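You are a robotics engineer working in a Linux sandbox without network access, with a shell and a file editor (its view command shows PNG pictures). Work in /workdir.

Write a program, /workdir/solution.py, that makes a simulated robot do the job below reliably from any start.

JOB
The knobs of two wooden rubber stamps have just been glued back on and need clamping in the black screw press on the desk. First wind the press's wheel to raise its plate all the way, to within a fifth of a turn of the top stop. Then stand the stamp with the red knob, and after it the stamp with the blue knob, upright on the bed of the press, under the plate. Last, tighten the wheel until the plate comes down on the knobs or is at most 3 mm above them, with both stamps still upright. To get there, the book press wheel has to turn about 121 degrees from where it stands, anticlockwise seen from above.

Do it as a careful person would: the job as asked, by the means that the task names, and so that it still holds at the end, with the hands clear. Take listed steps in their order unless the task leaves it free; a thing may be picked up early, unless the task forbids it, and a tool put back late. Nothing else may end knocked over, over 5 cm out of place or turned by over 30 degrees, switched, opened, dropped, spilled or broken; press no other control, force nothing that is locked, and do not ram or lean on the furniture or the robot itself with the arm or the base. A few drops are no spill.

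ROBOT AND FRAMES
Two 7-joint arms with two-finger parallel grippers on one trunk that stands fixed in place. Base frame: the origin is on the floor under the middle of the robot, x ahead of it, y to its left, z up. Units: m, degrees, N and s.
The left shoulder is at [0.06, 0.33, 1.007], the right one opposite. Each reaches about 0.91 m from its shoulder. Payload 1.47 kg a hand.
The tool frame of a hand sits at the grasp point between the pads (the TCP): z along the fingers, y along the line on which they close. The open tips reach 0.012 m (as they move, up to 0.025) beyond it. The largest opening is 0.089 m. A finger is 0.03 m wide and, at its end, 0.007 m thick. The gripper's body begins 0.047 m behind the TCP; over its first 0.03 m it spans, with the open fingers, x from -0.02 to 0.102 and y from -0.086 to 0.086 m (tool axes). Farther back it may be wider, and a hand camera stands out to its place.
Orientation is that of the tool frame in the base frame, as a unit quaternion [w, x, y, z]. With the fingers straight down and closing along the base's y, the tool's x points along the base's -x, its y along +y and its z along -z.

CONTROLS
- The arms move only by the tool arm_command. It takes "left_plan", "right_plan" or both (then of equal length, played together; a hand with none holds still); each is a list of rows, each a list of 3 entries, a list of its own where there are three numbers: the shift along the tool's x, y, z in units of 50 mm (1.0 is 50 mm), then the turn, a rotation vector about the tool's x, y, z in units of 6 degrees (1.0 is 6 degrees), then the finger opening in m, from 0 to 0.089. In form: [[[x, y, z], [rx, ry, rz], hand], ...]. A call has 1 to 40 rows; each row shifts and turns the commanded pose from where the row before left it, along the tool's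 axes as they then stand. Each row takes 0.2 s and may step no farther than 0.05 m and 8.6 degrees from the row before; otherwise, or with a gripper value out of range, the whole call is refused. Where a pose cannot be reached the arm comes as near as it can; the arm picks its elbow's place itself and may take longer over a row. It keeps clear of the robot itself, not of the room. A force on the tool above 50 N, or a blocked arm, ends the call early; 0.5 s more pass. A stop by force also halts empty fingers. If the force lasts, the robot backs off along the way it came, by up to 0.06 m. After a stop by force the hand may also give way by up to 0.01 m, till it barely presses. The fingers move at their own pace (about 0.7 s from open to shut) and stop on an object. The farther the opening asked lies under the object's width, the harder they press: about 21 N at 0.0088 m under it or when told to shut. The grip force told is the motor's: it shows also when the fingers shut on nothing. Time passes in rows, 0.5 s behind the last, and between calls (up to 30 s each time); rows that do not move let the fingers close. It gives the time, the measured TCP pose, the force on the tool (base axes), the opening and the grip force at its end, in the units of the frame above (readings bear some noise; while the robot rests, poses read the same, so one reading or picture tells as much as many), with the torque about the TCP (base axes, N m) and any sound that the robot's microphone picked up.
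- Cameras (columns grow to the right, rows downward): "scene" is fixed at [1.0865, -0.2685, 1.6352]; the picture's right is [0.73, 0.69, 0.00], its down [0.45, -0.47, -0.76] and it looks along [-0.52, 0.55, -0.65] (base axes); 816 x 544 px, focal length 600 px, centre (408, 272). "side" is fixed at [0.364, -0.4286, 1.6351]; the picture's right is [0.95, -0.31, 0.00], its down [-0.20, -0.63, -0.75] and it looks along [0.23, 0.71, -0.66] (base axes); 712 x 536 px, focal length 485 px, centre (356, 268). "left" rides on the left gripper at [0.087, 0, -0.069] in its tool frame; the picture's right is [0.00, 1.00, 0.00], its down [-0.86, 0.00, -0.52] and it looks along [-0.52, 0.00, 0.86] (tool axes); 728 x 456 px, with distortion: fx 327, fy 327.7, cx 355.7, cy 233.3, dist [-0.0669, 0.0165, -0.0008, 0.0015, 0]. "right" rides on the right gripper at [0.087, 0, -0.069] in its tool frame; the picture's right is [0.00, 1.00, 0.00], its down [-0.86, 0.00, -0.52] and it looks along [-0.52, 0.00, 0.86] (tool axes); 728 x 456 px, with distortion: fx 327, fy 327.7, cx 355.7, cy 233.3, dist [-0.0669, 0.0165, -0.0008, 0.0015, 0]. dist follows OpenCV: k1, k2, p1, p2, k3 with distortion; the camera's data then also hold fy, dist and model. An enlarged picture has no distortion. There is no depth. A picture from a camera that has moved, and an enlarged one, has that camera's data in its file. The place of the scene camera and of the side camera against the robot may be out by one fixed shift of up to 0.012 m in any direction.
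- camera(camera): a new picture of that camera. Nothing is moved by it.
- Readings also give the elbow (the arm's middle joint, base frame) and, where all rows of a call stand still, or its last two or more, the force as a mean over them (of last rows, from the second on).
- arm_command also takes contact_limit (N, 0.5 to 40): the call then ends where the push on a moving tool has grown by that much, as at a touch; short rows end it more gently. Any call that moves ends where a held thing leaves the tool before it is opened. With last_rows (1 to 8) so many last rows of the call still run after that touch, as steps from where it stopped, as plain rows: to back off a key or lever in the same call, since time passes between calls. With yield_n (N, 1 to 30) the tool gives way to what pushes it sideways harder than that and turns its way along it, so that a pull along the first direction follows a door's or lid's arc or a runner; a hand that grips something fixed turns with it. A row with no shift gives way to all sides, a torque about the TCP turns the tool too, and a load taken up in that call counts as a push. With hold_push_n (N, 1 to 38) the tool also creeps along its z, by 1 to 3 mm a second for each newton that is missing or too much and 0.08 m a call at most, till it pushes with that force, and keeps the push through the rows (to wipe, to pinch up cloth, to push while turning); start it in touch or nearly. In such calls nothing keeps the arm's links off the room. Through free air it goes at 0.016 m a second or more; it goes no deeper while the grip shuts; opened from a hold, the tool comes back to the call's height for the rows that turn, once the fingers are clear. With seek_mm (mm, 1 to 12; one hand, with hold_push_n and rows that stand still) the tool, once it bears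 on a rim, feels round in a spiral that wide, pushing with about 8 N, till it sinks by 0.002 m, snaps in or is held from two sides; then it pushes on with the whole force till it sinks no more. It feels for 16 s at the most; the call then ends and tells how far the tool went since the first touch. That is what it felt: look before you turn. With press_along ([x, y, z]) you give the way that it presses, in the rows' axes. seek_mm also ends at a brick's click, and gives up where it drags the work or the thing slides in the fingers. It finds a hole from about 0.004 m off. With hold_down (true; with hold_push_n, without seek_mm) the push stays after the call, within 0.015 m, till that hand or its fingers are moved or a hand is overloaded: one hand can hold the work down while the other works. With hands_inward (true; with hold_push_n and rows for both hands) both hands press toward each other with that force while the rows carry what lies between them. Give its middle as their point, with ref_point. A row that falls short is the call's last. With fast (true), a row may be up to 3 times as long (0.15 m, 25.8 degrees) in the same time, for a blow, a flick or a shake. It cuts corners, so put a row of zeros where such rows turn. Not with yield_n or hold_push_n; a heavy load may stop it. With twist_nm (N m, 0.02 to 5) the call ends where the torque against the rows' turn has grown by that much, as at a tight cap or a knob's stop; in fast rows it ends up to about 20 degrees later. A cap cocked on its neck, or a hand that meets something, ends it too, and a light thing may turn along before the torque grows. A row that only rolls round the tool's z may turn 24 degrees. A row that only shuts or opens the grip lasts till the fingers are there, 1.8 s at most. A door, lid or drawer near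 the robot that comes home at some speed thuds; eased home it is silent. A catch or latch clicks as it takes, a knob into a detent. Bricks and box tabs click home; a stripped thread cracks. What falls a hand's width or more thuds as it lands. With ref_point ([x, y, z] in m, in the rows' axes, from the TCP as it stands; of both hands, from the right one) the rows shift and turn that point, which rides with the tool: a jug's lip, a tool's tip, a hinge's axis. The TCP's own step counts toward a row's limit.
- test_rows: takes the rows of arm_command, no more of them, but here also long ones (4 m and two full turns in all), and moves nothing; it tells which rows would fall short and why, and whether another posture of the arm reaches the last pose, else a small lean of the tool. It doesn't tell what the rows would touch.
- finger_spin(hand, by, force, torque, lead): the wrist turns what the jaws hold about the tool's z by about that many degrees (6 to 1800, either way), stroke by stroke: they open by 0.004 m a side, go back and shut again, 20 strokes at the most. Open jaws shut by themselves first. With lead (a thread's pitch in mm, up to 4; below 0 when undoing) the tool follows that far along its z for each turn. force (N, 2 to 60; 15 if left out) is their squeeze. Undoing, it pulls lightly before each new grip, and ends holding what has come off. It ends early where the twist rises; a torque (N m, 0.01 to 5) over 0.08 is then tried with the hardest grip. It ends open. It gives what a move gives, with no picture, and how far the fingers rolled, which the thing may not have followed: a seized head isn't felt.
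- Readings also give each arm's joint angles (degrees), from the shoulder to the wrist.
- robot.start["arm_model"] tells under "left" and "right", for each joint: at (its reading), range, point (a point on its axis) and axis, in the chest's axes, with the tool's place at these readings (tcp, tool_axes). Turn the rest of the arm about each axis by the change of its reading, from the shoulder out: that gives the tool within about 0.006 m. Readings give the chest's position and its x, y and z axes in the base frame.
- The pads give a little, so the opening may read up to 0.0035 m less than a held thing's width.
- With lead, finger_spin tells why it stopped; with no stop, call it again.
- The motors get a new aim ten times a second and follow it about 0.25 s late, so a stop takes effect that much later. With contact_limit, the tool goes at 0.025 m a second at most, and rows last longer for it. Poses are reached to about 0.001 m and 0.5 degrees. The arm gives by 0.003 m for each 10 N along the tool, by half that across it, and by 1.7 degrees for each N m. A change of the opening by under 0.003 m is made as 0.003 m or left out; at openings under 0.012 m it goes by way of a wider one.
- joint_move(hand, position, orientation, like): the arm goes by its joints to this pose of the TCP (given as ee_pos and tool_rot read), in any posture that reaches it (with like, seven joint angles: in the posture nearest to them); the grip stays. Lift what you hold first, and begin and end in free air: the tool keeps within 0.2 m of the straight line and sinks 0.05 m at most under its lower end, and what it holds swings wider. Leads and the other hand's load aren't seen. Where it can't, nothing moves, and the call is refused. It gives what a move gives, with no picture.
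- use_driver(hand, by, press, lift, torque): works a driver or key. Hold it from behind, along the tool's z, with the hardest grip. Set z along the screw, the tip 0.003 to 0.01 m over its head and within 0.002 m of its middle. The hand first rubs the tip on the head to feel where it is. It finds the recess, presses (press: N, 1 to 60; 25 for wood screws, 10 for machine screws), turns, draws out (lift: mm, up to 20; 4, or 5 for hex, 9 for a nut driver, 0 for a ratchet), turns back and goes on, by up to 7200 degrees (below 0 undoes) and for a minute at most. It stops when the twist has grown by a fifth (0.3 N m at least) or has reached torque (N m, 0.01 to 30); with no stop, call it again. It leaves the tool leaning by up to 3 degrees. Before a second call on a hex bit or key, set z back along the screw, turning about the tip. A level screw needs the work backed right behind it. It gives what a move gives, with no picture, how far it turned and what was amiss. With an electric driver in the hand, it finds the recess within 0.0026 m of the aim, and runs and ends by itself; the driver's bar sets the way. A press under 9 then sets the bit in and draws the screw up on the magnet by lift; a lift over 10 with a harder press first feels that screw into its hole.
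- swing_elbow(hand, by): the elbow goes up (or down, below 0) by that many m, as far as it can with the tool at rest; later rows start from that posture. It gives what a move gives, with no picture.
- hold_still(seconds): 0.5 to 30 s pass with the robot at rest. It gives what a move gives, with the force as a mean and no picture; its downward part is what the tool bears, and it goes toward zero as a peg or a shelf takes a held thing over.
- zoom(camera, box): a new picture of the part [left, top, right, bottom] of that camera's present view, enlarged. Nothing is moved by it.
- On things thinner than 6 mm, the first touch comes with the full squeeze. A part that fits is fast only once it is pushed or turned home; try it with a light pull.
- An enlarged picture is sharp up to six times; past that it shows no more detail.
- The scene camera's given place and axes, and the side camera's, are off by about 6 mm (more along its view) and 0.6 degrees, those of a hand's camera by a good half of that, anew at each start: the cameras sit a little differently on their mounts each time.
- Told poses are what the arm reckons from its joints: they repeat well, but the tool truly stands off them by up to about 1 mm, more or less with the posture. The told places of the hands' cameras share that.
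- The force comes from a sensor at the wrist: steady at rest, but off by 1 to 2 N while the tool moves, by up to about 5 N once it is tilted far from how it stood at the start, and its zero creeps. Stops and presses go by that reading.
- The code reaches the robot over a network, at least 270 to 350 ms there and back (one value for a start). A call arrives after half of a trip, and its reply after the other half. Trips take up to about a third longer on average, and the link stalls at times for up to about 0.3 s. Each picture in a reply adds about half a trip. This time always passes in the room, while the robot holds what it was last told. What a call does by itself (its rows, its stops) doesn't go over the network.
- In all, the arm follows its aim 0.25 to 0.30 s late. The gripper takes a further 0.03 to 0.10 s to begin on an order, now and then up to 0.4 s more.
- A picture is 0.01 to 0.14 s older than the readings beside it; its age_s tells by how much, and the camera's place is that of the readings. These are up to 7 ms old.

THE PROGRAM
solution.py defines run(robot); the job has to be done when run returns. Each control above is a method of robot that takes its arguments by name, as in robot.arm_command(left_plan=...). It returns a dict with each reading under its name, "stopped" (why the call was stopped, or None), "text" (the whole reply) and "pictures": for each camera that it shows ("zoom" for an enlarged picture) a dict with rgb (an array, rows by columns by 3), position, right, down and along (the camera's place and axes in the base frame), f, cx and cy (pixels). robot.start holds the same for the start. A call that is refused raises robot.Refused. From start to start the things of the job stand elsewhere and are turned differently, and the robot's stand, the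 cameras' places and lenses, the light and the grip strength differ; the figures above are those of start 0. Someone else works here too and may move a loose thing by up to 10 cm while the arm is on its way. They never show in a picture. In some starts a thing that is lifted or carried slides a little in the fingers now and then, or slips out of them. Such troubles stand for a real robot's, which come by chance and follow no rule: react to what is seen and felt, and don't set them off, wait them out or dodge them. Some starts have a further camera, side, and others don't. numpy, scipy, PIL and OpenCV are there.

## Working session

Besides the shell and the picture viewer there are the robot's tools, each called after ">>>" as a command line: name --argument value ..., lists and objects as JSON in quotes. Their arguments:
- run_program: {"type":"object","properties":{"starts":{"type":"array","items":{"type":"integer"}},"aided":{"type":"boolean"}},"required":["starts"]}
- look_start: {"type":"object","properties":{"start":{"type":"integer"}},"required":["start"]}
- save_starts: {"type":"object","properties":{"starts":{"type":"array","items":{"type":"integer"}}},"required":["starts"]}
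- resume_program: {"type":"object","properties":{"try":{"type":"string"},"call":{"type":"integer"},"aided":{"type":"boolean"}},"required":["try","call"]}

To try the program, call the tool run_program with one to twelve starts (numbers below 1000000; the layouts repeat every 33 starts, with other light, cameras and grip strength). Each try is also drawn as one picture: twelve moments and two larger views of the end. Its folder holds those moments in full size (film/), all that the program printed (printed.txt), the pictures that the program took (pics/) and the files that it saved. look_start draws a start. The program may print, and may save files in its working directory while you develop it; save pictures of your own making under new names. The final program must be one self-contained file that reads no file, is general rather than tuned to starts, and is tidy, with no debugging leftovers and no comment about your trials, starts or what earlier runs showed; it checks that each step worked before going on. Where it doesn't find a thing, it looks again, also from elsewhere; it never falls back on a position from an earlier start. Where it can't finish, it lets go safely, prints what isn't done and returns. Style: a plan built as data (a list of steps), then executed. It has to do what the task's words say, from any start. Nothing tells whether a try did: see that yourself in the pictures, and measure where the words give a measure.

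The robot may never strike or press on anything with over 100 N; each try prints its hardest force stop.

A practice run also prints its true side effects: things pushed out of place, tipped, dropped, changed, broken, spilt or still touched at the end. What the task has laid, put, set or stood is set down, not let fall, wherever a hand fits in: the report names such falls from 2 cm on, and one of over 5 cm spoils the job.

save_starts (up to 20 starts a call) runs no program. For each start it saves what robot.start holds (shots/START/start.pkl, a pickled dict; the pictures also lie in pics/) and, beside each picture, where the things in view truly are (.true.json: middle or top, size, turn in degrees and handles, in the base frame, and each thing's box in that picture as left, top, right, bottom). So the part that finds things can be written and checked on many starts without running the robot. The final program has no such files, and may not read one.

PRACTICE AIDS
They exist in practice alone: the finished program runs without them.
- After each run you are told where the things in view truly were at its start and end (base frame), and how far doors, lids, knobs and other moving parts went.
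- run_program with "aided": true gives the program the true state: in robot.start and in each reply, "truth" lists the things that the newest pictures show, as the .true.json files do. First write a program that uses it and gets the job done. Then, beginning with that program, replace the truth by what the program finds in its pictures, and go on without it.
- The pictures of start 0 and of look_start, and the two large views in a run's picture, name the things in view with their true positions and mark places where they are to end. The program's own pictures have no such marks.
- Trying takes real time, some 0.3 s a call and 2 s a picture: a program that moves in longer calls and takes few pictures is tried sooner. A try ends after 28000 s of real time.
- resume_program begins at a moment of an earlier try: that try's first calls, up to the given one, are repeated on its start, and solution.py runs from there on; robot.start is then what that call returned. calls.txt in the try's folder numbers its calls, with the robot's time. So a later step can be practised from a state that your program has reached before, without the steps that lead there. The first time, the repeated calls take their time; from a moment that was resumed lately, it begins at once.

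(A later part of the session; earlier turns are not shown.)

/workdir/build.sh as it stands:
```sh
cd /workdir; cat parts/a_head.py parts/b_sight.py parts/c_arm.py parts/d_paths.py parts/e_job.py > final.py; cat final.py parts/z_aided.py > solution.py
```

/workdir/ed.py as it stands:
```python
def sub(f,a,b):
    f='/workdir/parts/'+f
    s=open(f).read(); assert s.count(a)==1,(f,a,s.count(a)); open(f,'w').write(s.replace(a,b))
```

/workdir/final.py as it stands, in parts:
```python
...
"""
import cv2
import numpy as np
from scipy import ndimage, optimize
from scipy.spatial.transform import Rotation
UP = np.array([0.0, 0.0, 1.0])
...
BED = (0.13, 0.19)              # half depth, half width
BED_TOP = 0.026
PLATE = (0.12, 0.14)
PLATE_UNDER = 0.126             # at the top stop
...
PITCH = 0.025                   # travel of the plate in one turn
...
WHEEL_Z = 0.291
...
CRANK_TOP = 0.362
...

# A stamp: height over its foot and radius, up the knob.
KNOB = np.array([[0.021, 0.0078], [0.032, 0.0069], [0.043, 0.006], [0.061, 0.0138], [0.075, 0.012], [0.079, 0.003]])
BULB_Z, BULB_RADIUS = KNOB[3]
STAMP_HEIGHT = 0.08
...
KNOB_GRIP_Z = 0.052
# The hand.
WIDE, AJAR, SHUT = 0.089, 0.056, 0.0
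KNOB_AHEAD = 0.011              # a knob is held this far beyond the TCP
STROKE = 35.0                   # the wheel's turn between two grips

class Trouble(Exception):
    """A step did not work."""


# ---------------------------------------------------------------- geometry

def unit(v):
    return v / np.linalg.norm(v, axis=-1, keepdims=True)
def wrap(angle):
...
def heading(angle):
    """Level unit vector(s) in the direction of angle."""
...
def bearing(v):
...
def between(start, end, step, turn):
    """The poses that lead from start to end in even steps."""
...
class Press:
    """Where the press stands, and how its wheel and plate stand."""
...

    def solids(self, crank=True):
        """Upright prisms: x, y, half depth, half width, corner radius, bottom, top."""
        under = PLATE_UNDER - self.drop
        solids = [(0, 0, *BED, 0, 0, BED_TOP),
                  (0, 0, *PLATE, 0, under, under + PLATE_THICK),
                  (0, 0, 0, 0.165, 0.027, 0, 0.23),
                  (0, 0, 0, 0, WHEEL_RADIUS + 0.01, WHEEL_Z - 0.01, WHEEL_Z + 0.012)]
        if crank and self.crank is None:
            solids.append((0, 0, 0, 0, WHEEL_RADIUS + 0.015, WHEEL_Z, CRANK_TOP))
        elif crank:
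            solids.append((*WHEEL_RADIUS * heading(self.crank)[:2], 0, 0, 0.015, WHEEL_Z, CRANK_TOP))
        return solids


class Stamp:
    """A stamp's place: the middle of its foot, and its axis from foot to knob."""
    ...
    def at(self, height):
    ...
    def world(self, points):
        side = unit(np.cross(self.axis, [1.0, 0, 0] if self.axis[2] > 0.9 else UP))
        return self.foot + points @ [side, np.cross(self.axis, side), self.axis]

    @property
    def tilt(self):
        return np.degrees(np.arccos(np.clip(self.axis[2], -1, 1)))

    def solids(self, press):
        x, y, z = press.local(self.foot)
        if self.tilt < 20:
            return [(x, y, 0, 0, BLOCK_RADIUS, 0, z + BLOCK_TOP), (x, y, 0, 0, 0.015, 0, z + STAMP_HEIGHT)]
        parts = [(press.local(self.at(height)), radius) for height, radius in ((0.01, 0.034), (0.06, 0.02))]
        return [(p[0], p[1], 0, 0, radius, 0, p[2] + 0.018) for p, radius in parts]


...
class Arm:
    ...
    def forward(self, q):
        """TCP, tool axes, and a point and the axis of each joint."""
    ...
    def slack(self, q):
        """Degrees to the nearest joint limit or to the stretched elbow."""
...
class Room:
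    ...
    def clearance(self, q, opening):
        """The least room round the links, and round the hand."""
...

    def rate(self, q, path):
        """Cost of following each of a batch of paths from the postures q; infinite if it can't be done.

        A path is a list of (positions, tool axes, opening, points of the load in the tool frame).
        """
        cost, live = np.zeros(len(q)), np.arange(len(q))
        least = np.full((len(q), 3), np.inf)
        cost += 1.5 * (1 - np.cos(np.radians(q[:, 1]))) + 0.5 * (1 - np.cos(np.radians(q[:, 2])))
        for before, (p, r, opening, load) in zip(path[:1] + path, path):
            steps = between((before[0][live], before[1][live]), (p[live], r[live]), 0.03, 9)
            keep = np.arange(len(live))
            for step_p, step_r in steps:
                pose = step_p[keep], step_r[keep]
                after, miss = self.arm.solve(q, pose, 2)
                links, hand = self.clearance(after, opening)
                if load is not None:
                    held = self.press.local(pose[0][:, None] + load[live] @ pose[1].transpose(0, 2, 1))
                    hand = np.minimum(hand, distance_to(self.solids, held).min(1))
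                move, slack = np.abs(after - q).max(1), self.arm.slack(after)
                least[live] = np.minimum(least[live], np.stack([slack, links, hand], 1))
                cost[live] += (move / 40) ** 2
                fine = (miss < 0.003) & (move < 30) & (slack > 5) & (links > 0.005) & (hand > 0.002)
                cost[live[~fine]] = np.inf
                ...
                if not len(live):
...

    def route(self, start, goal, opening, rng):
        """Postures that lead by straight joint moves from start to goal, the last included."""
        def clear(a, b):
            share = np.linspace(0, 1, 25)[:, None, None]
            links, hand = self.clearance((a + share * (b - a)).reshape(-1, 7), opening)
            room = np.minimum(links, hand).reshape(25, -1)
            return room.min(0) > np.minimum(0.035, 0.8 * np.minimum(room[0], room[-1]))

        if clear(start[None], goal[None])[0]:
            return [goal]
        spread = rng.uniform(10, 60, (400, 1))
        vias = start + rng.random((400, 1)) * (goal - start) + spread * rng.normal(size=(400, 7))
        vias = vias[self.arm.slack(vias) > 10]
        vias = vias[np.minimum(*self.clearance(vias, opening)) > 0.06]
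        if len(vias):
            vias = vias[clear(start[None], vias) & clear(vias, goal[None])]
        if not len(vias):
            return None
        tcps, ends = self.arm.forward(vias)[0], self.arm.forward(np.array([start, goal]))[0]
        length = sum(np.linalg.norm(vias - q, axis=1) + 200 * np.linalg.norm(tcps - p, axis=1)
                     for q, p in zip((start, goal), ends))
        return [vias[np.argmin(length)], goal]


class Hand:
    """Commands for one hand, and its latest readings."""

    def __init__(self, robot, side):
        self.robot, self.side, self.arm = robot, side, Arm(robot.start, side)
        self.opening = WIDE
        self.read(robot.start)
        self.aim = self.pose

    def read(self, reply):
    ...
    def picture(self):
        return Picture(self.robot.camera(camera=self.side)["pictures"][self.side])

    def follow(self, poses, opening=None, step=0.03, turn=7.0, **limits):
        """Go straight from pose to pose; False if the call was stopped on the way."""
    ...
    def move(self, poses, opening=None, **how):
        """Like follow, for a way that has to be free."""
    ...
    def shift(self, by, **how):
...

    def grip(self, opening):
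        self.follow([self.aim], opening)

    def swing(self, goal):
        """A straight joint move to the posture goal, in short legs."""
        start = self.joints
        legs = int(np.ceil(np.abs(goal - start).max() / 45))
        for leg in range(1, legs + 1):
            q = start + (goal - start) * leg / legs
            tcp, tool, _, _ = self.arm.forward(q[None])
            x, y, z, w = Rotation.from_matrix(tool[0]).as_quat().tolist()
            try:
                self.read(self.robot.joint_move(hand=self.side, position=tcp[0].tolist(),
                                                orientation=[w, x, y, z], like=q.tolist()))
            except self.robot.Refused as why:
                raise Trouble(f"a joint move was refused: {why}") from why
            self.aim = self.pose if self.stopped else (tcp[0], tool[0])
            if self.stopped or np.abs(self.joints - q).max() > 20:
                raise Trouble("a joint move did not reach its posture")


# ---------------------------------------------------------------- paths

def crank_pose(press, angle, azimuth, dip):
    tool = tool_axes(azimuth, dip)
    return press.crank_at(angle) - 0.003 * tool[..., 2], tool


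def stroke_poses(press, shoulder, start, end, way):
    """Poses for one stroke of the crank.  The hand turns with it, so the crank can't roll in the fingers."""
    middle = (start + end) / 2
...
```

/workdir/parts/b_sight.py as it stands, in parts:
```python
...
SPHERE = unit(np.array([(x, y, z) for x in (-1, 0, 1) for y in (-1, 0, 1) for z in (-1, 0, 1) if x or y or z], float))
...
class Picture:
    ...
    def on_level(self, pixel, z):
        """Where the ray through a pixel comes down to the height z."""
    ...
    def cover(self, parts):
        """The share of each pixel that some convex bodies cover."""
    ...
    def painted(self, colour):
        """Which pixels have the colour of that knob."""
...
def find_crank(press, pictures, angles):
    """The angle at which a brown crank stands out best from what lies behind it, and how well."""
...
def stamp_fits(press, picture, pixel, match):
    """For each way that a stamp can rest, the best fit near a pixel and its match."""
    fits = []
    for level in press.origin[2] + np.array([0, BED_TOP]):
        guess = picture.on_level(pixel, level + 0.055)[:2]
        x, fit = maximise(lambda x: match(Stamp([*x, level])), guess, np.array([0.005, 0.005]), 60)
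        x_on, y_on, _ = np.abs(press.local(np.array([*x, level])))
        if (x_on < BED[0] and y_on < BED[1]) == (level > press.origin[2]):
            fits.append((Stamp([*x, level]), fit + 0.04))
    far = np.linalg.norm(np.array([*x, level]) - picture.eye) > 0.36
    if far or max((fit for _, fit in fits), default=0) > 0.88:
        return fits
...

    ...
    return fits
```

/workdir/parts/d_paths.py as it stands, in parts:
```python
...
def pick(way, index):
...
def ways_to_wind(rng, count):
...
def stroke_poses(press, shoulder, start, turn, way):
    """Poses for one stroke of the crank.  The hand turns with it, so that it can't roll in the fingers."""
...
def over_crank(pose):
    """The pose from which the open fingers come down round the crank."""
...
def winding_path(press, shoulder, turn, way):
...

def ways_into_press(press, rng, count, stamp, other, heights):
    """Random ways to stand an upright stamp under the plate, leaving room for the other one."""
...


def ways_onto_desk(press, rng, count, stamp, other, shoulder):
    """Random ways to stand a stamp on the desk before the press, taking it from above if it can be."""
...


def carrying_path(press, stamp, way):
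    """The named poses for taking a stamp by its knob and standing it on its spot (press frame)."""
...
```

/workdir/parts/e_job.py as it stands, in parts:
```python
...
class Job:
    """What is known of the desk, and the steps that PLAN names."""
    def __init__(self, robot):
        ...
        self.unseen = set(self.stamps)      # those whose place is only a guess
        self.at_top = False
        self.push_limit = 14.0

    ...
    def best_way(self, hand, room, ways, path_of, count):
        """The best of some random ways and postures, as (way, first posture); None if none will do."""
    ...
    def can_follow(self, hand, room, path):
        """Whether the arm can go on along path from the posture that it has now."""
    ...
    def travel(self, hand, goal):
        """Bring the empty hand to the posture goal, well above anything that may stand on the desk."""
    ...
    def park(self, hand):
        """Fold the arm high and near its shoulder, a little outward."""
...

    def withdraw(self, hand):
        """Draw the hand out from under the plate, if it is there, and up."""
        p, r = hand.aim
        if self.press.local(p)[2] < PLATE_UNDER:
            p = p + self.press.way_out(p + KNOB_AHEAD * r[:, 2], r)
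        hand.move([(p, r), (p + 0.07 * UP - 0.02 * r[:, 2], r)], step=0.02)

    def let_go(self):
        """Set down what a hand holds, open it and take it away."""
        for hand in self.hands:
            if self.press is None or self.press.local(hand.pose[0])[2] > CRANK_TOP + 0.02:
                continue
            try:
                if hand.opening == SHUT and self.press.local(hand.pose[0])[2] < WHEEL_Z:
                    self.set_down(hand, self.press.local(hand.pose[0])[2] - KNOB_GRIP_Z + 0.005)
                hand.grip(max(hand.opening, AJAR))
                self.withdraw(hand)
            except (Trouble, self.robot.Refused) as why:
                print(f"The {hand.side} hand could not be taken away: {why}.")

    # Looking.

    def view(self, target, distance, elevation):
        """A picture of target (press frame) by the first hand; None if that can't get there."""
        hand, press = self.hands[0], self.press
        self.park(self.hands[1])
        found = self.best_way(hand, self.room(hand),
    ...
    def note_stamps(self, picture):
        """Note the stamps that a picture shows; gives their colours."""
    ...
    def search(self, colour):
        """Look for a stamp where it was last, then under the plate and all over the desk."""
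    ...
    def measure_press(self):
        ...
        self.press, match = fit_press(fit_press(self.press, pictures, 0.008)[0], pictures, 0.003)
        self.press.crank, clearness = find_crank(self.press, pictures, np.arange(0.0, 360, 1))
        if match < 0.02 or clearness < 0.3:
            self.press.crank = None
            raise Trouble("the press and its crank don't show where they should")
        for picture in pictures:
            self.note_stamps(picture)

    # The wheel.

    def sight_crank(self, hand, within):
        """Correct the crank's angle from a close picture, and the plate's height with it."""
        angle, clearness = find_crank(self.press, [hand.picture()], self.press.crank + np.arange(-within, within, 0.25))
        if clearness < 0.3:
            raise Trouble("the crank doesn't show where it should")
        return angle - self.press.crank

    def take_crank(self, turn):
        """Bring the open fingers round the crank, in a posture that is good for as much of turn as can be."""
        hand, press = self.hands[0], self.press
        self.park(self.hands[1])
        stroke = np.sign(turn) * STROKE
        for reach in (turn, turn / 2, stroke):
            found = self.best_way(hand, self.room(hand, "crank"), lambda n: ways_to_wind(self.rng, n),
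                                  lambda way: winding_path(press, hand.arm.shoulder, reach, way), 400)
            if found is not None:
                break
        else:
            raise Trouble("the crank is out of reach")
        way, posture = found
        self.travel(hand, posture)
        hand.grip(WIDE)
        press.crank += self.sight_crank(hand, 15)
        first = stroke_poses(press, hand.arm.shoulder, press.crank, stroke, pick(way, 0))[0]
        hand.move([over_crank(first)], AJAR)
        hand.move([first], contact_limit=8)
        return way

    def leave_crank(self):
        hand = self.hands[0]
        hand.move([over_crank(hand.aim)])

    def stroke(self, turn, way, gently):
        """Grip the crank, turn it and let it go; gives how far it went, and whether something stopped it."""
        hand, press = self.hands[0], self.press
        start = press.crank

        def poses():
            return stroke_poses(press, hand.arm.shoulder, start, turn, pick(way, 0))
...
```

```bash
cd /workdir && python3 - <<'E'
from ed import sub
s=open('parts/e_job.py').read()
s=s[:s.index('    # The wheel.')]+'''    # The wheel.

    def sight_crank(self, hand, within):
        """Correct the crank's angle from a close picture."""
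        angle, clearness = find_crank(self.press, [hand.picture()], self.press.crank + np.arange(-within, within, 0.25))
        if clearness < 0.3:
            raise Trouble("the crank doesn't show where it should")
        self.press.turn_to(angle)

    def take_crank(self, turn):
        """Bring the open fingers round the crank, in a posture that is good for as much of turn as can be."""
        hand, press = self.hands[0], self.press
        self.park(self.hands[1])
        stroke = np.sign(turn) * STROKE
        for reach in (turn, turn / 2, stroke):
            found = self.best_way(hand, self.room(hand, "crank"), lambda n: ways_to_wind(self.rng, n),
                                  lambda way: winding_path(press, hand.arm.shoulder, reach, way), 400)
            if found is not None:
                break
        else:
            raise Trouble("the crank is out of reach")
        way, posture = found
        self.travel(hand, posture)
        hand.grip(WIDE)
        self.sight_crank(hand, 15)
        first = stroke_poses(press, hand.arm.shoulder, press.crank, stroke, pick(way, 0))[0]
        hand.move([over_crank(first)], AJAR)
        hand.move([first], contact_limit=8)
        return way

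    def stroke(self, turn, way, gently):
        """Grip the crank, turn it and let it go; False if something stopped it."""
        hand, press = self.hands[0], self.press
        start, way = press.crank, pick(way, 0)
        hand.move(stroke_poses(press, hand.arm.shoulder, start, turn, way)[:1])
        unloaded = hand.force
        hand.grip(SHUT)
        if not CRANK_WIDTH[0] < hand.width < CRANK_WIDTH[1]:
            raise Trouble("the crank is not between the fingers")
        # A pull towards or away from the screw tells how far off the wheel's middle was taken to be.
        outward = heading(press.yaw + start)
        press.origin += GIVE * ((hand.force - unloaded) @ outward) * outward
        went = hand.follow(stroke_poses(press, hand.arm.shoulder, start, turn, way),
                           step=0.002 if gently else 0.03, contact_limit=self.push_limit)
        if went:
            push = abs((hand.force - unloaded) @ heading(press.yaw + start + turn + 90))
            self.push_limit = min(1.2 * max(push, 4.0) + 7, HARDEST_PUSH)
        press.turn_to(bearing(press.local(hand.pose[0] + CRANK_AHEAD * hand.pose[1][:, 2])))
        hand.grip(AJAR)
        self.sight_crank(hand, 6)
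        return went

    def wind(self, drop, overrun):
        """Turn the wheel until it stops, which it should when the plate is drop below the top stop."""
        hand, press = self.hands[0], self.press
        sense, way, stalls = np.sign(press.drop - drop), None, 0

        def to_go():
            return sense * (press.drop - drop) / PITCH * 360

        for _ in range(60):
            near_end, before = to_go() < 22, to_go()
            turn = sense * (STROKE if near_end else min(STROKE, before - 12))
            if way is not None:
                path = winding_path(press, hand.arm.shoulder, turn, way)[1:]
                if not self.can_follow(hand, self.room(hand, "crank"), path):
                    hand.move([over_crank(hand.aim)])
                    way = None
            if way is None:
                way = self.take_crank(sense * (max(before, 0) + STROKE))
            went = self.stroke(turn, way, near_end)
            stalls = 0 if went else 1 + stalls * (before - to_go() < 4)
            if stalls and to_go() < 10 or stalls > 1 and to_go() < 40:
                hand.move([over_crank(hand.aim)])
                return
            if to_go() < -overrun:
                raise Trouble("the wheel meets no stop")
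            if stalls > 1 and self.push_limit == HARDEST_PUSH:
                raise Trouble("the wheel stands fast too early")
            if stalls and to_go() >= 40:
                self.push_limit = min(self.push_limit + 5, HARDEST_PUSH)
        raise Trouble("the wheel doesn't get on")

    def raise_plate(self):
        if self.press.drop != 0:
            self.wind(0.0, overrun=1440)
            self.press.drop = 0.0

    def tighten(self):
        self.wind(PLATE_UNDER - BED_TOP - STAMP_HEIGHT, overrun=45)

    # The stamps.

    def plan_carry(self, colour):
        """Hand, way and first posture: into the press if a low way leads there, else to a better place before it."""
        press, stamp, rng = self.press, self.stamps[colour], self.rng
        other = self.stamps["blue" if colour == "red" else "red"]
        for hand, idle in (self.hands, self.hands[::-1]):
            self.park(idle)
            low = partial(ways_into_press, press, rng, stamp, other, [0.037])
            high = partial(ways_into_press, press, rng, stamp, other, [0.06, 0.1])
            desk = partial(ways_onto_desk, press, rng, stamp, other, hand.arm.shoulder)
            before_press = abs(press.local(stamp.foot)[1]) < PLATE[1]
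            for ways in [desk] if not stamp.upright else [low, high, desk] if before_press else [low, desk, high]:
                found = self.best_way(hand, self.room(hand, colour), ways,
                                      lambda way: list(carrying_path(press, stamp, way).values()), 1500)
                if found is not None:
                    return hand, *found
        raise Trouble(f"the {colour} stamp is out of reach")

    def still_there(self, hand, colour):
        """Look at a stamp again from close by; False if it isn't about where it was taken to be."""
        before = self.stamps[colour]
        self.unseen.add(colour)
        if colour not in self.note_stamps(hand.picture()):
            return False
        stamp = self.stamps[colour]
        return np.linalg.norm(stamp.at(BULB_Z) - before.at(BULB_Z)) < 0.02 and stamp.axis @ before.axis > 0.94

    def take_stamp(self, hand, colour, way):
        """Close the fingers on the knob; gives the poses of the whole path, or None if it has to be planned anew."""
        hand.grip(WIDE)
        for index, name in ((1, "near"), (2, "grip")):
            there = self.still_there(hand, colour)
            path = carrying_path(self.press, self.stamps[colour], way)
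            poses = {key: (p[0], r[0]) for key, (p, r, _, _) in path.items()}
            if not (there and self.can_follow(hand, self.room(hand, colour), list(path.values())[index:])
                    and hand.follow([poses[name]], AJAR, contact_limit=6)):
                return None
        self.unseen.add(colour)
        hand.grip(SHUT)
        if KNOB_WIDTH[0] < hand.width < KNOB_WIDTH[1]:
            return poses
        hand.grip(AJAR)
        return None

    def carry(self, hand, colour, poses):
        """Bring the held stamp over its spot; it stays before the press if it has slid in the fingers."""
        gripped = held_knob(hand, colour)
        if (hand.follow([poses["lift"], poses["free"]], step=0.012)
                and hand.follow([poses["via"], poses["there"], poses["door"]], step=0.02, turn=4)):
            held = held_knob(hand, colour)
            if (held & gripped).sum() > 0.85 * (held | gripped).sum():
                if not hand.follow([poses["inside"]], contact_limit=5) and hand.holds():
                    far_in = np.linalg.norm(hand.pose[0] - poses["inside"][0]) < 0.02
                    hand.follow([poses["door"]] if not far_in else [between(hand.aim, poses["door"], 0.002, 9)[0]])

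    def set_down(self, hand):
        """Lower a held stamp until it touches, and let it go; gives where it should stand."""
        foot = hand.pose[0] + KNOB_AHEAD * hand.pose[1][:, 2] - KNOB_GRIP_Z * UP
        ground = self.press.origin[2] + BED_TOP * self.press.on_bed(foot)
        if hand.holds():
            height = foot[2] - ground
            if height < 0.008 or hand.shift((0.005 - height) * UP, step=0.004, contact_limit=6):
                hand.shift(-0.016 * UP, step=0.002, contact_limit=3)
            hand.grip(AJAR)
        return Stamp([*foot[:2], ground])

    def stand_stamp(self, colour):
        for _ in range(12):
            if colour in self.unseen:
                self.search(colour)
            if self.press.under_plate(self.stamps[colour]):
                return
            hand, way, posture = self.plan_carry(colour)
            self.travel(hand, posture)
            poses = self.take_stamp(hand, colour, way)
            if poses is not None:
                self.carry(hand, colour, poses)
                self.stamps[colour] = self.set_down(hand)
            self.withdraw(hand)
        raise Trouble(f"the {colour} stamp doesn't get there")

    def check_stamps(self):
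        self.unseen = set(self.stamps)
        for colour in self.stamps:
            if colour in self.unseen:
                self.search(colour)
            if not self.press.under_plate(self.stamps[colour]):
                raise Trouble(f"the {colour} stamp doesn't stand under the plate")

    def park_both(self):
        for hand in self.hands:
            self.park(hand)


# What is done, by which step with which arguments, and the step to go back to if it fails.
PLAN = [
    ("find the press", Job.find_press, (), 0),
    ("measure the press and its crank", Job.measure_press, (), 1),
    ("wind the plate up to its top stop", Job.raise_plate, (), 1),
    ("stand the red stamp under the plate", Job.stand_stamp, ("red",), 3),
    ("stand the blue stamp under the plate", Job.stand_stamp, ("blue",), 4),
    ("see that both stand there", Job.check_stamps, (), 3),
    ("bring the plate down on the knobs", Job.tighten, (), 1),
    ("see that both still stand there", Job.check_stamps, (), 2),
    ("take the hands away", Job.park_both, (), 8),
]
SETBACKS = 5


def run(robot):
    job, index, setbacks = Job(robot), 0, 0
    while index < len(PLAN):
        words, step, arguments, back_to = PLAN[index]
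        try:
            step(job, *arguments)
            index += 1
        except (Trouble, robot.Refused) as why:
            print(f"Could not {words}: {why}.")
            job.let_go()
            setbacks += 1
            if isinstance(why, Lost) or setbacks > SETBACKS:
                print("Not done: " + "; ".join(step[0] for step in PLAN[index:]) + ".")
                return
            index = back_to
    print("Done: both stamps stand under the plate, which is down on their knobs.")
'''
open('parts/e_job.py','w').write(s)
sub('e_job.py','''        self.at_top = False
''','')
a=s.index('    def withdraw'); b=s.index('    # Looking.')
sub('e_job.py',s[a:b],'''    def withdraw(self, hand):
        """Draw a low hand out from under the plate, if it is there, look at what it leaves, and raise it."""
        if self.press.local(hand.aim[0])[2] < PLATE_UNDER:
            p, r = hand.aim
            p = p + self.press.way_out(p + 0.02 * r[:, 2], r)
            hand.move([(p, r)], step=0.02)
            if hand.opening != SHUT:
                self.note_stamps(hand.picture())
            hand.move([(p + 0.08 * UP - 0.03 * r[:, 2], r)], step=0.02)
            hand.grip(max(hand.opening, AJAR))

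    def let_go(self):
        """Set down what a hand holds, open it and take it off the press."""
        for hand in self.hands if self.press else []:
            try:
                height = self.press.local(hand.pose[0])[2]
                if height < WHEEL_Z:
                    self.set_down(hand)
                    self.withdraw(hand)
                elif height < CRANK_TOP + 0.02:
                    hand.grip(AJAR)
                    hand.move([over_crank(hand.aim)])
            except (Trouble, self.robot.Refused) as why:
                print(f"The {hand.side} hand could not be taken away: {why}.")

''')
sub('e_job.py','''        self.press.crank, clearness = find_crank(self.press, pictures, np.arange(0.0, 360, 1))
        if match < 0.02 or clearness < 0.3:
            self.press.crank = None
            raise Trouble("the press and its crank don't show where they should")
''','''        angle, clearness = find_crank(self.press, pictures, np.arange(0.0, 360, 1))
        if match < 0.02 or clearness < 0.3:
            raise Trouble("the press and its crank don't show where they should")
        self.press.turn_to(angle)
''')
sub('d_paths.py','def ways_into_press(press, rng, count, stamp, other, heights)','def ways_into_press(press, rng, stamp, other, heights, count)')
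sub('d_paths.py','def ways_onto_desk(press, rng, count, stamp, other, shoulder)','def ways_onto_desk(press, rng, stamp, other, shoulder, count)')
sub('a_head.py','import cv2\n','from functools import partial\n\nimport cv2\n')
sub('a_head.py','from scipy import ndimage, optimize','from scipy import optimize')
sub('a_head.py','''WIDE, AJAR, SHUT = 0.089, 0.056, 0.0
KNOB_AHEAD = 0.011              # a knob is held this far beyond the TCP
''','''WIDE, AJAR, HOLDING, SHUT = 0.089, 0.056, 0.028, 0.0
KNOB_WIDTH, CRANK_WIDTH = (0.022, 0.032), (0.016, 0.03)     # openings that tell of a good grip
KNOB_AHEAD, CRANK_AHEAD = 0.011, 0.003                      # how far beyond the TCP they are held
CAMERA_AT, CAMERA_DIP = np.array([0.087, 0, -0.069]), 31.2
GIVE = 0.00015                  # of the arm, for each newton
HARDEST_PUSH = 36.0             # on the crank
''')
sub('a_head.py','''    """A step did not work."""
''','''    """A step did not work."""


class Lost(Trouble):
    """A thing was looked for everywhere in vain."""
''')
sub('a_head.py','''
# A stamp: height''','''DESK_AIR = (0, 0, 0.3, 1, 0, 0, 0.085)      # where a stamp may stand unseen
DOORSTEP = -0.18                # x of a stamp that is just clear of the bed

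# Views for a hand's camera: target in the press frame, distance, elevation.
PRESS_VIEWS = [((0, 0, 0.15), 0.42, 42), ((-0.03, -0.03, 0.15), 0.45, 72)]
SEARCH_VIEWS = [((-0.07, 0, 0.07), 0.27, 24), ((-0.2, -0.15, 0), 0.35, 65), ((-0.15, -0.42, 0), 0.35, 65),
                ((-0.2, 0.12, 0), 0.35, 65), ((-0.05, 0, 0.07), 0.3, 20)]

# A stamp: height''')
sub('a_head.py','''    def solids(self, crank=True):''','''    def turn_to(self, angle):
        """Note that the crank has come to angle by less than half a turn."""
        if self.crank is not None:
            self.drop -= wrap(angle - self.crank) / 360 * PITCH
        self.crank = angle

    def on_bed(self, point):
        return bool(np.all(np.abs(self.local(point)[:2]) < BED))

    def under_plate(self, stamp):
        return stamp.upright and bool(np.all(np.abs(self.local(stamp.foot)[:2]) < np.array(PLATE) - 0.028))

    def way_out(self, points, tool):
        """The level shift, against the way that the fingers point, that brings points clear of the bed."""
        ahead, local = unit(tool[..., 2] * (1 - UP)), self.local(points)
        inside = np.maximum(local[..., 0] - DOORSTEP, 0) * (np.abs(local[..., 1]) < BED[1])
        return -(inside / np.maximum(ahead @ heading(self.yaw), 0.5))[..., None] * ahead

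    def solids(self, crank=True):''')
sub('a_head.py','''    def tilt(self):
        return np.degrees(np.arccos(np.clip(self.axis[2], -1, 1)))
''','''    def upright(self):
        return self.axis[2] > 0.9
''')
sub('a_head.py','if self.tilt < 20:','if self.upright:')
sub('a_head.py','if self.axis[2] > 0.9 else UP','if self.upright else UP')
sub('b_sight.py','''    fits = []
    for level''','''    fits = []
    bonus = 0.25 * np.linalg.norm(picture.on_level(pixel, press.origin[2]) - picture.eye)
    for level''')
sub('b_sight.py','''        x_on, y_on, _ = np.abs(press.local(np.array([*x, level])))
        if (x_on < BED[0] and y_on < BED[1]) == (level > press.origin[2]):
            fits.append((Stamp([*x, level]), fit + 0.04))
    far = np.linalg.norm(np.array([*x, level]) - picture.eye) > 0.36
    if far or max''','''        if press.on_bed(np.array([*x, level])) == (level > press.origin[2]):
            fits.append((Stamp([*x, level]), fit + bonus))
    if max''')
open('parts/b_sight.py','a').write('''
def held_knob(hand, colour):
    """The pixels of the knob between a hand's fingers."""
    picture = hand.picture()
    return picture.painted(colour) & picture.cover([hand.pose[0] + 0.035 * SPHERE])

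''')
sub('c_arm.py','["pictures"][self.side])','["pictures"][self.side], self)')
sub('c_arm.py','def rate(self, q, path):','def rate(self, q, path, strict=True):')
sub('c_arm.py','''(slack > 5) & (links > 0.005) & (hand > 0.002)''','''(least[live] > ([6, 0.008, 0.002] if strict else [1, 0, -0.003])).all(1)''')
s=open('parts/c_arm.py').read()
a=s.index('        def clear(a, b)'); b=s.index('class Hand:')
sub('c_arm.py',s[a:b],'''        def clear(a, b):
            share = np.linspace(0, 1, 25)[:, None]
            links, hand = self.clearance((a + share[..., None] * (b - a)).reshape(-1, 7), opening)
            room = np.minimum(links, hand).reshape(25, -1)
            need = np.minimum(room[0] + 0.03 * share, room[-1] + 0.03 * (1 - share)) - 0.004
            return (room > np.minimum(need, 0.035)).all(0)

        def length(a, b):
            way = np.linalg.norm(self.arm.forward(a)[0] - self.arm.forward(b)[0], axis=1)
            return np.linalg.norm(a - b, axis=1) + 200 * way

        start, goal = start[None], goal[None]
        if clear(start, goal)[0]:
            return [goal[0]]
        vias = start + rng.random((500, 1)) * (goal - start) + rng.uniform(5, 50, (500, 1)) * rng.normal(size=(500, 7))
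        vias = vias[(self.arm.slack(vias) > 10) & (np.minimum(*self.clearance(vias, opening)) > 0.05)]
        if not len(vias):
            return None
        leaving, arriving = clear(start, vias), clear(vias, goal)
        first = second = vias[leaving & arriving]
        if not len(first) and leaving.any() and arriving.any():
            first, second = rng.choice(vias[leaving], 400), rng.choice(vias[arriving], 400)
            linked = clear(first, second)
            first, second = first[linked], second[linked]
        if not len(first):
            return None
        best = np.argmin(length(start, first) + length(first, second) + length(second, goal))
        return [first[best], second[best], goal[0]]


''')
s=open('parts/c_arm.py').read()
a=s.index('    def grip(self')
sub('c_arm.py',s[a:],'''    def grip(self, opening):
        if opening != self.opening:
            self.follow([self.aim], opening)

    def holds(self):
        return self.opening == SHUT and self.width > 0.008

    def is_at(self, posture):
        """Whether the tool stands as it would in that posture."""
        tcp, tool, _, _ = self.arm.forward(posture[None])
        return np.linalg.norm(tcp[0] - self.pose[0]) < 0.005 and np.linalg.norm(tool[0] - self.pose[1]) < 0.05

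    def swing(self, goal):
        """A straight joint move to the posture goal, in short legs; False if the arm took another posture."""
        start = self.joints
        legs = int(np.ceil((np.abs(goal - start).max() - 5) / 45))
        for leg in range(1, max(legs, not self.is_at(goal)) + 1):
            q = start + (goal - start) * leg / max(legs, 1)
            tcp, tool, _, _ = self.arm.forward(q[None])
            x, y, z, w = Rotation.from_matrix(tool[0]).as_quat().tolist()
            self.read(self.robot.joint_move(hand=self.side, position=tcp[0].tolist(),
                                            orientation=[w, x, y, z], like=q.tolist()))
            self.aim = self.pose if self.stopped else (tcp[0], tool[0])
            if self.stopped:
                raise Trouble("the arm was stopped: " + self.stopped)
            if np.abs(self.joints - q).max() > 20:
                return False
        return True

''')
E
cat > parts/z_aided.py <<'E'

# ======================================================== DEV LOGGING ONLY
np.set_printoptions(precision=4,suppress=True,linewidth=200)
NAMES={'red':'sold stamp','blue':'paid stamp'}
LAST={'truth':[],'press':None}
def thing(name):
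    for t in LAST['truth']:
        if t['name']==name: return t
def true_press():
    t=thing('book press wheel')
    if t is None: return None
    o=np.array(t['pivot'])-[0,0,.291]; a=bearing(np.array(t['handles'][0])-o)
    return Press(o,round(float(wrap(a-(270-t['now'])))/5)*5,t['now']/360*PITCH,270-t['now'])
class Spy:
    def __init__(s,r): s.r=r; s.start=r.start; s.Refused=r.Refused; LAST['truth']=r.start.get('truth',[]); s.n=0
    def __getattr__(s,k):
        def call(**a):
            s.n+=1; r=getattr(s.r,k)(**a)
            if k=='camera':
                LAST['truth']=r.get('truth',[]); print('#%d picture'%s.n,a['camera'])
                import json; json.dump({'truth':LAST['truth'],'ee':r[a['camera']+'_ee_pos'],'rot':r[a['camera']+'_tool_rot'],'w':r[a['camera']+'_grip_width'],'eye':list(map(float,r['pictures'][a['camera']]['position'])),'press':LAST['job'].press and [*LAST['job'].press.origin.tolist(),LAST['job'].press.yaw,float(LAST['job'].press.drop),LAST['job'].press.crank and float(LAST['job'].press.crank)]},open('t%03d.json'%s.n,'w')) if a['camera'] in('left','right') else 0
            else:
                h=a.get('hand') or ('left' if 'left_plan' in a else 'right'); q=np.array(r[h+'_joint angles'])
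                d='' if k!='joint_move' else ' dq %.0f'%np.abs(q-a['like']).max()+(' MISS %s'%np.round(a['like']) if np.abs(q-a['like']).max()>12 else '')
                print('#%d %.0f'%(s.n,r['time_s']),k[:5],h[0],np.array(r[h+'_ee_pos']),'F',np.array(r[h+'_force']),'w',r[h+'_grip_width'],q.round().astype(int),d,(r['stopped'] or '')[:110], 'SOUND '+r['text'][r['text'].find('sound'):][:80] if 'sound' in r['text'] else '')
            return r
        return call
def wrapf(name,after):
    f=globals()[name]
    def g(*a,**k):
        r=f(*a,**k); after(r,*a); return r
    globals()[name]=g
def e_press(r,*a):
    t=true_press(); p=r[0]; print('  PRESS',p.origin,'%.1f'%p.yaw,'match %.3f'%r[1],'' if t is None else ('err',(1000*(p.origin-t.origin)).round(1),round(p.yaw-t.yaw,1)))
def e_crank(r,press,*a):
    t=true_press(); print('  CRANK %.1f (was %s) clear %.2f'%(r[0],press.crank and round(press.crank,1),r[1]),'' if t is None else ('err %.1f'%wrap(r[0]+press.yaw-t.crank-t.yaw),'now %.1f'%(270-t.crank),(1000*(press.origin-t.origin)).round(1)))
def e_stamp(r,press,pic,c):
    t=thing(NAMES[c]); print('  STAMP',c,None if r is None else (press.local(r.foot).round(3),r.axis.round(2)),'' if t is None else ('true',t['centre'],t['tilt'],'' if r is None else 'err %s'%(1000*(r.at(.04)-t['centre'])).round(1)))
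def e_held(r,hand,c):
    o=LAST.get('held'); LAST['held']=r; t=thing(NAMES[c])
    print('  HELD',r.sum(),'' if o is None else 'iou %.2f'%((o&r).sum()/max(1,(o|r).sum())),'' if t is None else (t['tilt'],(1000*(np.array(t['centre'])-hand.pose[0])@hand.pose[1]).round(1)))
wrapf('fit_press',e_press); wrapf('find_crank',e_crank); wrapf('find_stamp',e_stamp); wrapf('held_knob',e_held)
_bw=Job.best_way
def bw(self,hand,room,ways,*a):
    import time; t=time.process_time(); r=_bw(self,hand,room,ways,*a)
    print('  WAY',getattr(getattr(ways,'func',None),'__name__',''),'%.1fs'%(time.process_time()-t),r and ({k:np.round(v[0],3).tolist() for k,v in r[0].items() if k!='tool'},r[1].round())); return r
Job.best_way=bw
_init=Job.__init__
def init(self,r): _init(self,r); LAST['job']=self
Job.__init__=init
_run=run
def run(robot):
    import sys,io,contextlib
    out=io.StringIO()
    try:
        with contextlib.redirect_stdout(out): _run(Spy(robot))
    finally:
        open('log.txt','w').write(out.getvalue())
        print('\n'.join(l[:200] for l in out.getvalue().splitlines() if l[:1] not in'# '))
E
sh build.sh; python3 -m pyflakes final.py 2>/dev/null; python3 -c "import solution"
```

```text
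(no output)
```

>>> run_program --starts '[0,20]' --aided true

```text
start 0: the program crashed; ended at 13 s after 6 calls; force stops 0; side effects: none; picture: runs/011_start0/film.png
truly, at the start (base frame, m): book press wheel middle [0.786, 0.365, 1.046], turned to 140.5 degrees (shut 0.0, open 1425.0); sold stamp middle [0.59, -0.075, 0.8], turned 127.0 degrees; paid stamp middle [0.63, 0.17, 0.8], turned -64.0 degrees
truly, at the end (base frame, m): book press wheel middle [0.786, 0.365, 1.046], turned to 140.5 degrees (shut 0.0, open 1425.0); sold stamp middle [0.59, -0.075, 0.8], turned 127.0 degrees; paid stamp middle [0.63, 0.17, 0.8], turned -64.0 degrees; book press platen middle [0.79, 0.36, 0.884], slid to 0.0098 (shut 0.0, open 0.099)
truly, parts that move: book press wheel turns from 0 (shut) to 1425 (open) degrees: 140.5 at the start, 140.5 to 140.5 on the way, 140.5 at the end; book press platen slides from 0 (shut) to 99 (open) mm: 9.8 at the start, 9.8 to 9.8 on the way, 9.8 at the end

Traceback (most recent call last):
  File "solution.py", line 1242, in run
    with contextlib.redirect_stdout(out): _run(Spy(robot))
                                          ~~~~^^^^^^^^^^^^
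  File "solution.py", line 1176, in run
    step(job, *arguments)
    ~~~~^^^^^^^^^^^^^^^^^
  File "solution.py", line 958, in measure_press
    pictures = [self.view(target, distance, elevation) for target, distance, elevation in PRESS_VIEWS]
                ~~~~~~~~~^^^^^^^^^^^^^^^^^^^^^^^^^^^^^
  File "solution.py", line 913, in view
    return hand.picture()
           ~~~~~~~~~~~~^^
  File "solution.py", line 610, in picture
    return Picture(self.robot.camera(camera=self.side)["pictures"][self.side], self)
                   ~~~~~~~~~~~~~~~~~^^^^^^^^^^^^^^^^^^
  File "solution.py", line 1207, in call
    import json; json.dump({'truth':LAST['truth'],'ee':r[a['camera']+'_ee_pos'],'rot':r[a['camera']+'_tool_rot'],'w':r[a['camera']+'_grip_width'],'eye':list(map(float,r['pictures'][a['camera']]['position'])),'press':LAST['job'].press and [*LAST['job'].press.origin.tolist(),LAST['job'].press.yaw,float(LAST['job'].press.drop),LAST['job'].press.crank and float(LAST['job'].press.crank)]},open('t%03d.json'%s.n,'w')) if a['camera'] in('left','right') else 0
                                                       ~^^^^^^^^^^^^^^^^^^^^^^^
KeyError: 'left_ee_pos'

start 20: the program crashed; ended at 16 s after 8 calls; force stops 0; side effects: none; picture: runs/011_start20/film.png
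truly, at the start (base frame, m): book press wheel middle [0.368, 0.814, 1.046], turned to 140.5 degrees (shut 0.0, open 1425.0); sold stamp middle [0.409, 0.496, 0.8], turned 162.0 degrees; paid stamp middle [0.311, 0.543, 0.8], turned -158.0 degrees
truly, at the end (base frame, m): book press wheel middle [0.368, 0.814, 1.046], turned to 140.5 degrees (shut 0.0, open 1425.0); sold stamp middle [0.409, 0.496, 0.8], turned 162.0 degrees; paid stamp middle [0.311, 0.543, 0.8], turned -158.0 degrees; book press platen middle [0.375, 0.813, 0.884], slid to 0.0098 (shut 0.0, open 0.099)
truly, parts that move: book press wheel turns from 0 (shut) to 1425 (open) degrees: 140.5 at the start, 140.5 to 140.5 on the way, 140.5 at the end; book press platen slides from 0 (shut) to 99 (open) mm: 9.8 at the start, 9.8 to 9.8 on the way, 9.8 at the end

Traceback (most recent call last):
  File "solution.py", line 1242, in run
    with contextlib.redirect_stdout(out): _run(Spy(robot))
                                          ~~~~^^^^^^^^^^^^
  File "solution.py", line 1176, in run
    step(job, *arguments)
    ~~~~^^^^^^^^^^^^^^^^^
  File "solution.py", line 958, in measure_press
    pictures = [self.view(target, distance, elevation) for target, distance, elevation in PRESS_VIEWS]
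                ~~~~~~~~~^^^^^^^^^^^^^^^^^^^^^^^^^^^^^
  File "solution.py", line 913, in view
    return hand.picture()
           ~~~~~~~~~~~~^^
  File "solution.py", line 610, in picture
    return Picture(self.robot.camera(camera=self.side)["pictures"][self.side], self)
                   ~~~~~~~~~~~~~~~~~^^^^^^^^^^^^^^^^^^
  File "solution.py", line 1207, in call
    import json; json.dump({'truth':LAST['truth'],'ee':r[a['camera']+'_ee_pos'],'rot':r[a['camera']+'_tool_rot'],'w':r[a['camera']+'_grip_width'],'eye':list(map(float,r['pictures'][a['camera']]['position'])),'press':LAST['job'].press and [*LAST['job'].press.origin.tolist(),LAST['job'].press.yaw,float(LAST['job'].press.drop),LAST['job'].press.crank and float(LAST['job'].press.crank)]},open('t%03d.json'%s.n,'w')) if a['camera'] in('left','right') else 0
                                                       ~^^^^^^^^^^^^^^^^^^^^^^^
KeyError: 'left_ee_pos'
```

```bash
cd /workdir && ls . parts runs && cat build.sh && cat parts/z_aided.py && wc -l parts/*
```

```text
.:
build.sh
cam.py
colours.py
diag.py
ed.py
final.py
kin.py
lib0.py
mont.py
nulltest.py
ov.py
parts
pics
plantest.py
ptest.py
runs
shots
solution.py
start0
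summ.py
view

parts:
a_head.py
b_sight.py
c_arm.py
d_paths.py
e_job.py
z_aided.py

runs:
003_start30
004_start0
005_start0
006_start0
007_start0
008_start0
009_start0
009_start1
010_start0
010_start1
011_start0
011_start20
cd /workdir; cat parts/a_head.py parts/b_sight.py parts/c_arm.py parts/d_paths.py parts/e_job.py > final.py; cat final.py parts/z_aided.py > solution.py

# ======================================================== DEV LOGGING ONLY
np.set_printoptions(precision=4,suppress=True,linewidth=200)
NAMES={'red':'sold stamp','blue':'paid stamp'}
LAST={'truth':[],'press':None}
def thing(name):
    for t in LAST['truth']:
        if t['name']==name: return t
def true_press():
    t=thing('book press wheel')
    if t is None: return None
    o=np.array(t['pivot'])-[0,0,.291]; a=bearing(np.array(t['handles'][0])-o)
    return Press(o,round(float(wrap(a-(270-t['now'])))/5)*5,t['now']/360*PITCH,270-t['now'])
class Spy:
    def __init__(s,r): s.r=r; s.start=r.start; s.Refused=r.Refused; LAST['truth']=r.start.get('truth',[]); s.n=0
    def __getattr__(s,k):
        def call(**a):
            s.n+=1; r=getattr(s.r,k)(**a)
            if k=='camera':
                LAST['truth']=r.get('truth',[]); print('#%d picture'%s.n,a['camera'])
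                import json; json.dump({'truth':LAST['truth'],'ee':r[a['camera']+'_ee_pos'],'rot':r[a['camera']+'_tool_rot'],'w':r[a['camera']+'_grip_width'],'eye':list(map(float,r['pictures'][a['camera']]['position'])),'press':LAST['job'].press and [*LAST['job'].press.origin.tolist(),LAST['job'].press.yaw,float(LAST['job'].press.drop),LAST['job'].press.crank and float(LAST['job'].press.crank)]},open('t%03d.json'%s.n,'w')) if a['camera'] in('left','right') else 0
            else:
                h=a.get('hand') or ('left' if 'left_plan' in a else 'right'); q=np.array(r[h+'_joint angles'])
                d='' if k!='joint_move' else ' dq %.0f'%np.abs(q-a['like']).max()+(' MISS %s'%np.round(a['like']) if np.abs(q-a['like']).max()>12 else '')
                print('#%d %.0f'%(s.n,r['time_s']),k[:5],h[0],np.array(r[h+'_ee_pos']),'F',np.array(r[h+'_force']),'w',r[h+'_grip_width'],q.round().astype(int),d,(r['stopped'] or '')[:110], 'SOUND '+r['text'][r['text'].find('sound'):][:80] if 'sound' in r['text'] else '')
            return r
        return call
def wrapf(name,after):
    f=globals()[name]
    def g(*a,**k):
        r=f(*a,**k); after(r,*a); return r
    globals()[name]=g
def e_press(r,*a):
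    t=true_press(); p=r[0]; print('  PRESS',p.origin,'%.1f'%p.yaw,'match %.3f'%r[1],'' if t is None else ('err',(1000*(p.origin-t.origin)).round(1),round(p.yaw-t.yaw,1)))
def e_crank(r,press,*a):
    t=true_press(); print('  CRANK %.1f (was %s) clear %.2f'%(r[0],press.crank and round(press.crank,1),r[1]),'' if t is None else ('err %.1f'%wrap(r[0]+press.yaw-t.crank-t.yaw),'now %.1f'%(270-t.crank),(1000*(press.origin-t.origin)).round(1)))
def e_stamp(r,press,pic,c):
    t=thing(NAMES[c]); print('  STAMP',c,None if r is None else (press.local(r.foot).round(3),r.axis.round(2)),'' if t is None else ('true',t['centre'],t['tilt'],'' if r is None else 'err %s'%(1000*(r.at(.04)-t['centre'])).round(1)))
def e_held(r,hand,c):
    o=LAST.get('held'); LAST['held']=r; t=thing(NAMES[c])
    print('  HELD',r.sum(),'' if o is None else 'iou %.2f'%((o&r).sum()/max(1,(o|r).sum())),'' if t is None else (t['tilt'],(1000*(np.array(t['centre'])-hand.pose[0])@hand.pose[1]).round(1)))
wrapf('fit_press',e_press); wrapf('find_crank',e_crank); wrapf('find_stamp',e_stamp); wrapf('held_knob',e_held)
_bw=Job.best_way
def bw(self,hand,room,ways,*a):
    import time; t=time.process_time(); r=_bw(self,hand,room,ways,*a)
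    print('  WAY',getattr(getattr(ways,'func',None),'__name__',''),'%.1fs'%(time.process_time()-t),r and ({k:np.round(v[0],3).tolist() for k,v in r[0].items() if k!='tool'},r[1].round())); return r
Job.best_way=bw
_init=Job.__init__
def init(self,r): _init(self,r); LAST['job']=self
Job.__init__=init
_run=run
def run(robot):
    import sys,io,contextlib
    out=io.StringIO()
    try:
        with contextlib.redirect_stdout(out): _run(Spy(robot))
    finally:
        open('log.txt','w').write(out.getvalue())
        print('\n'.join(l[:200] for l in out.getvalue().splitlines() if l[:1] not in'# '))
  205 parts/a_head.py
  223 parts/b_sight.py
  240 parts/c_arm.py
  144 parts/d_paths.py
  374 parts/e_job.py
   59 parts/z_aided.py
 1245 total
```

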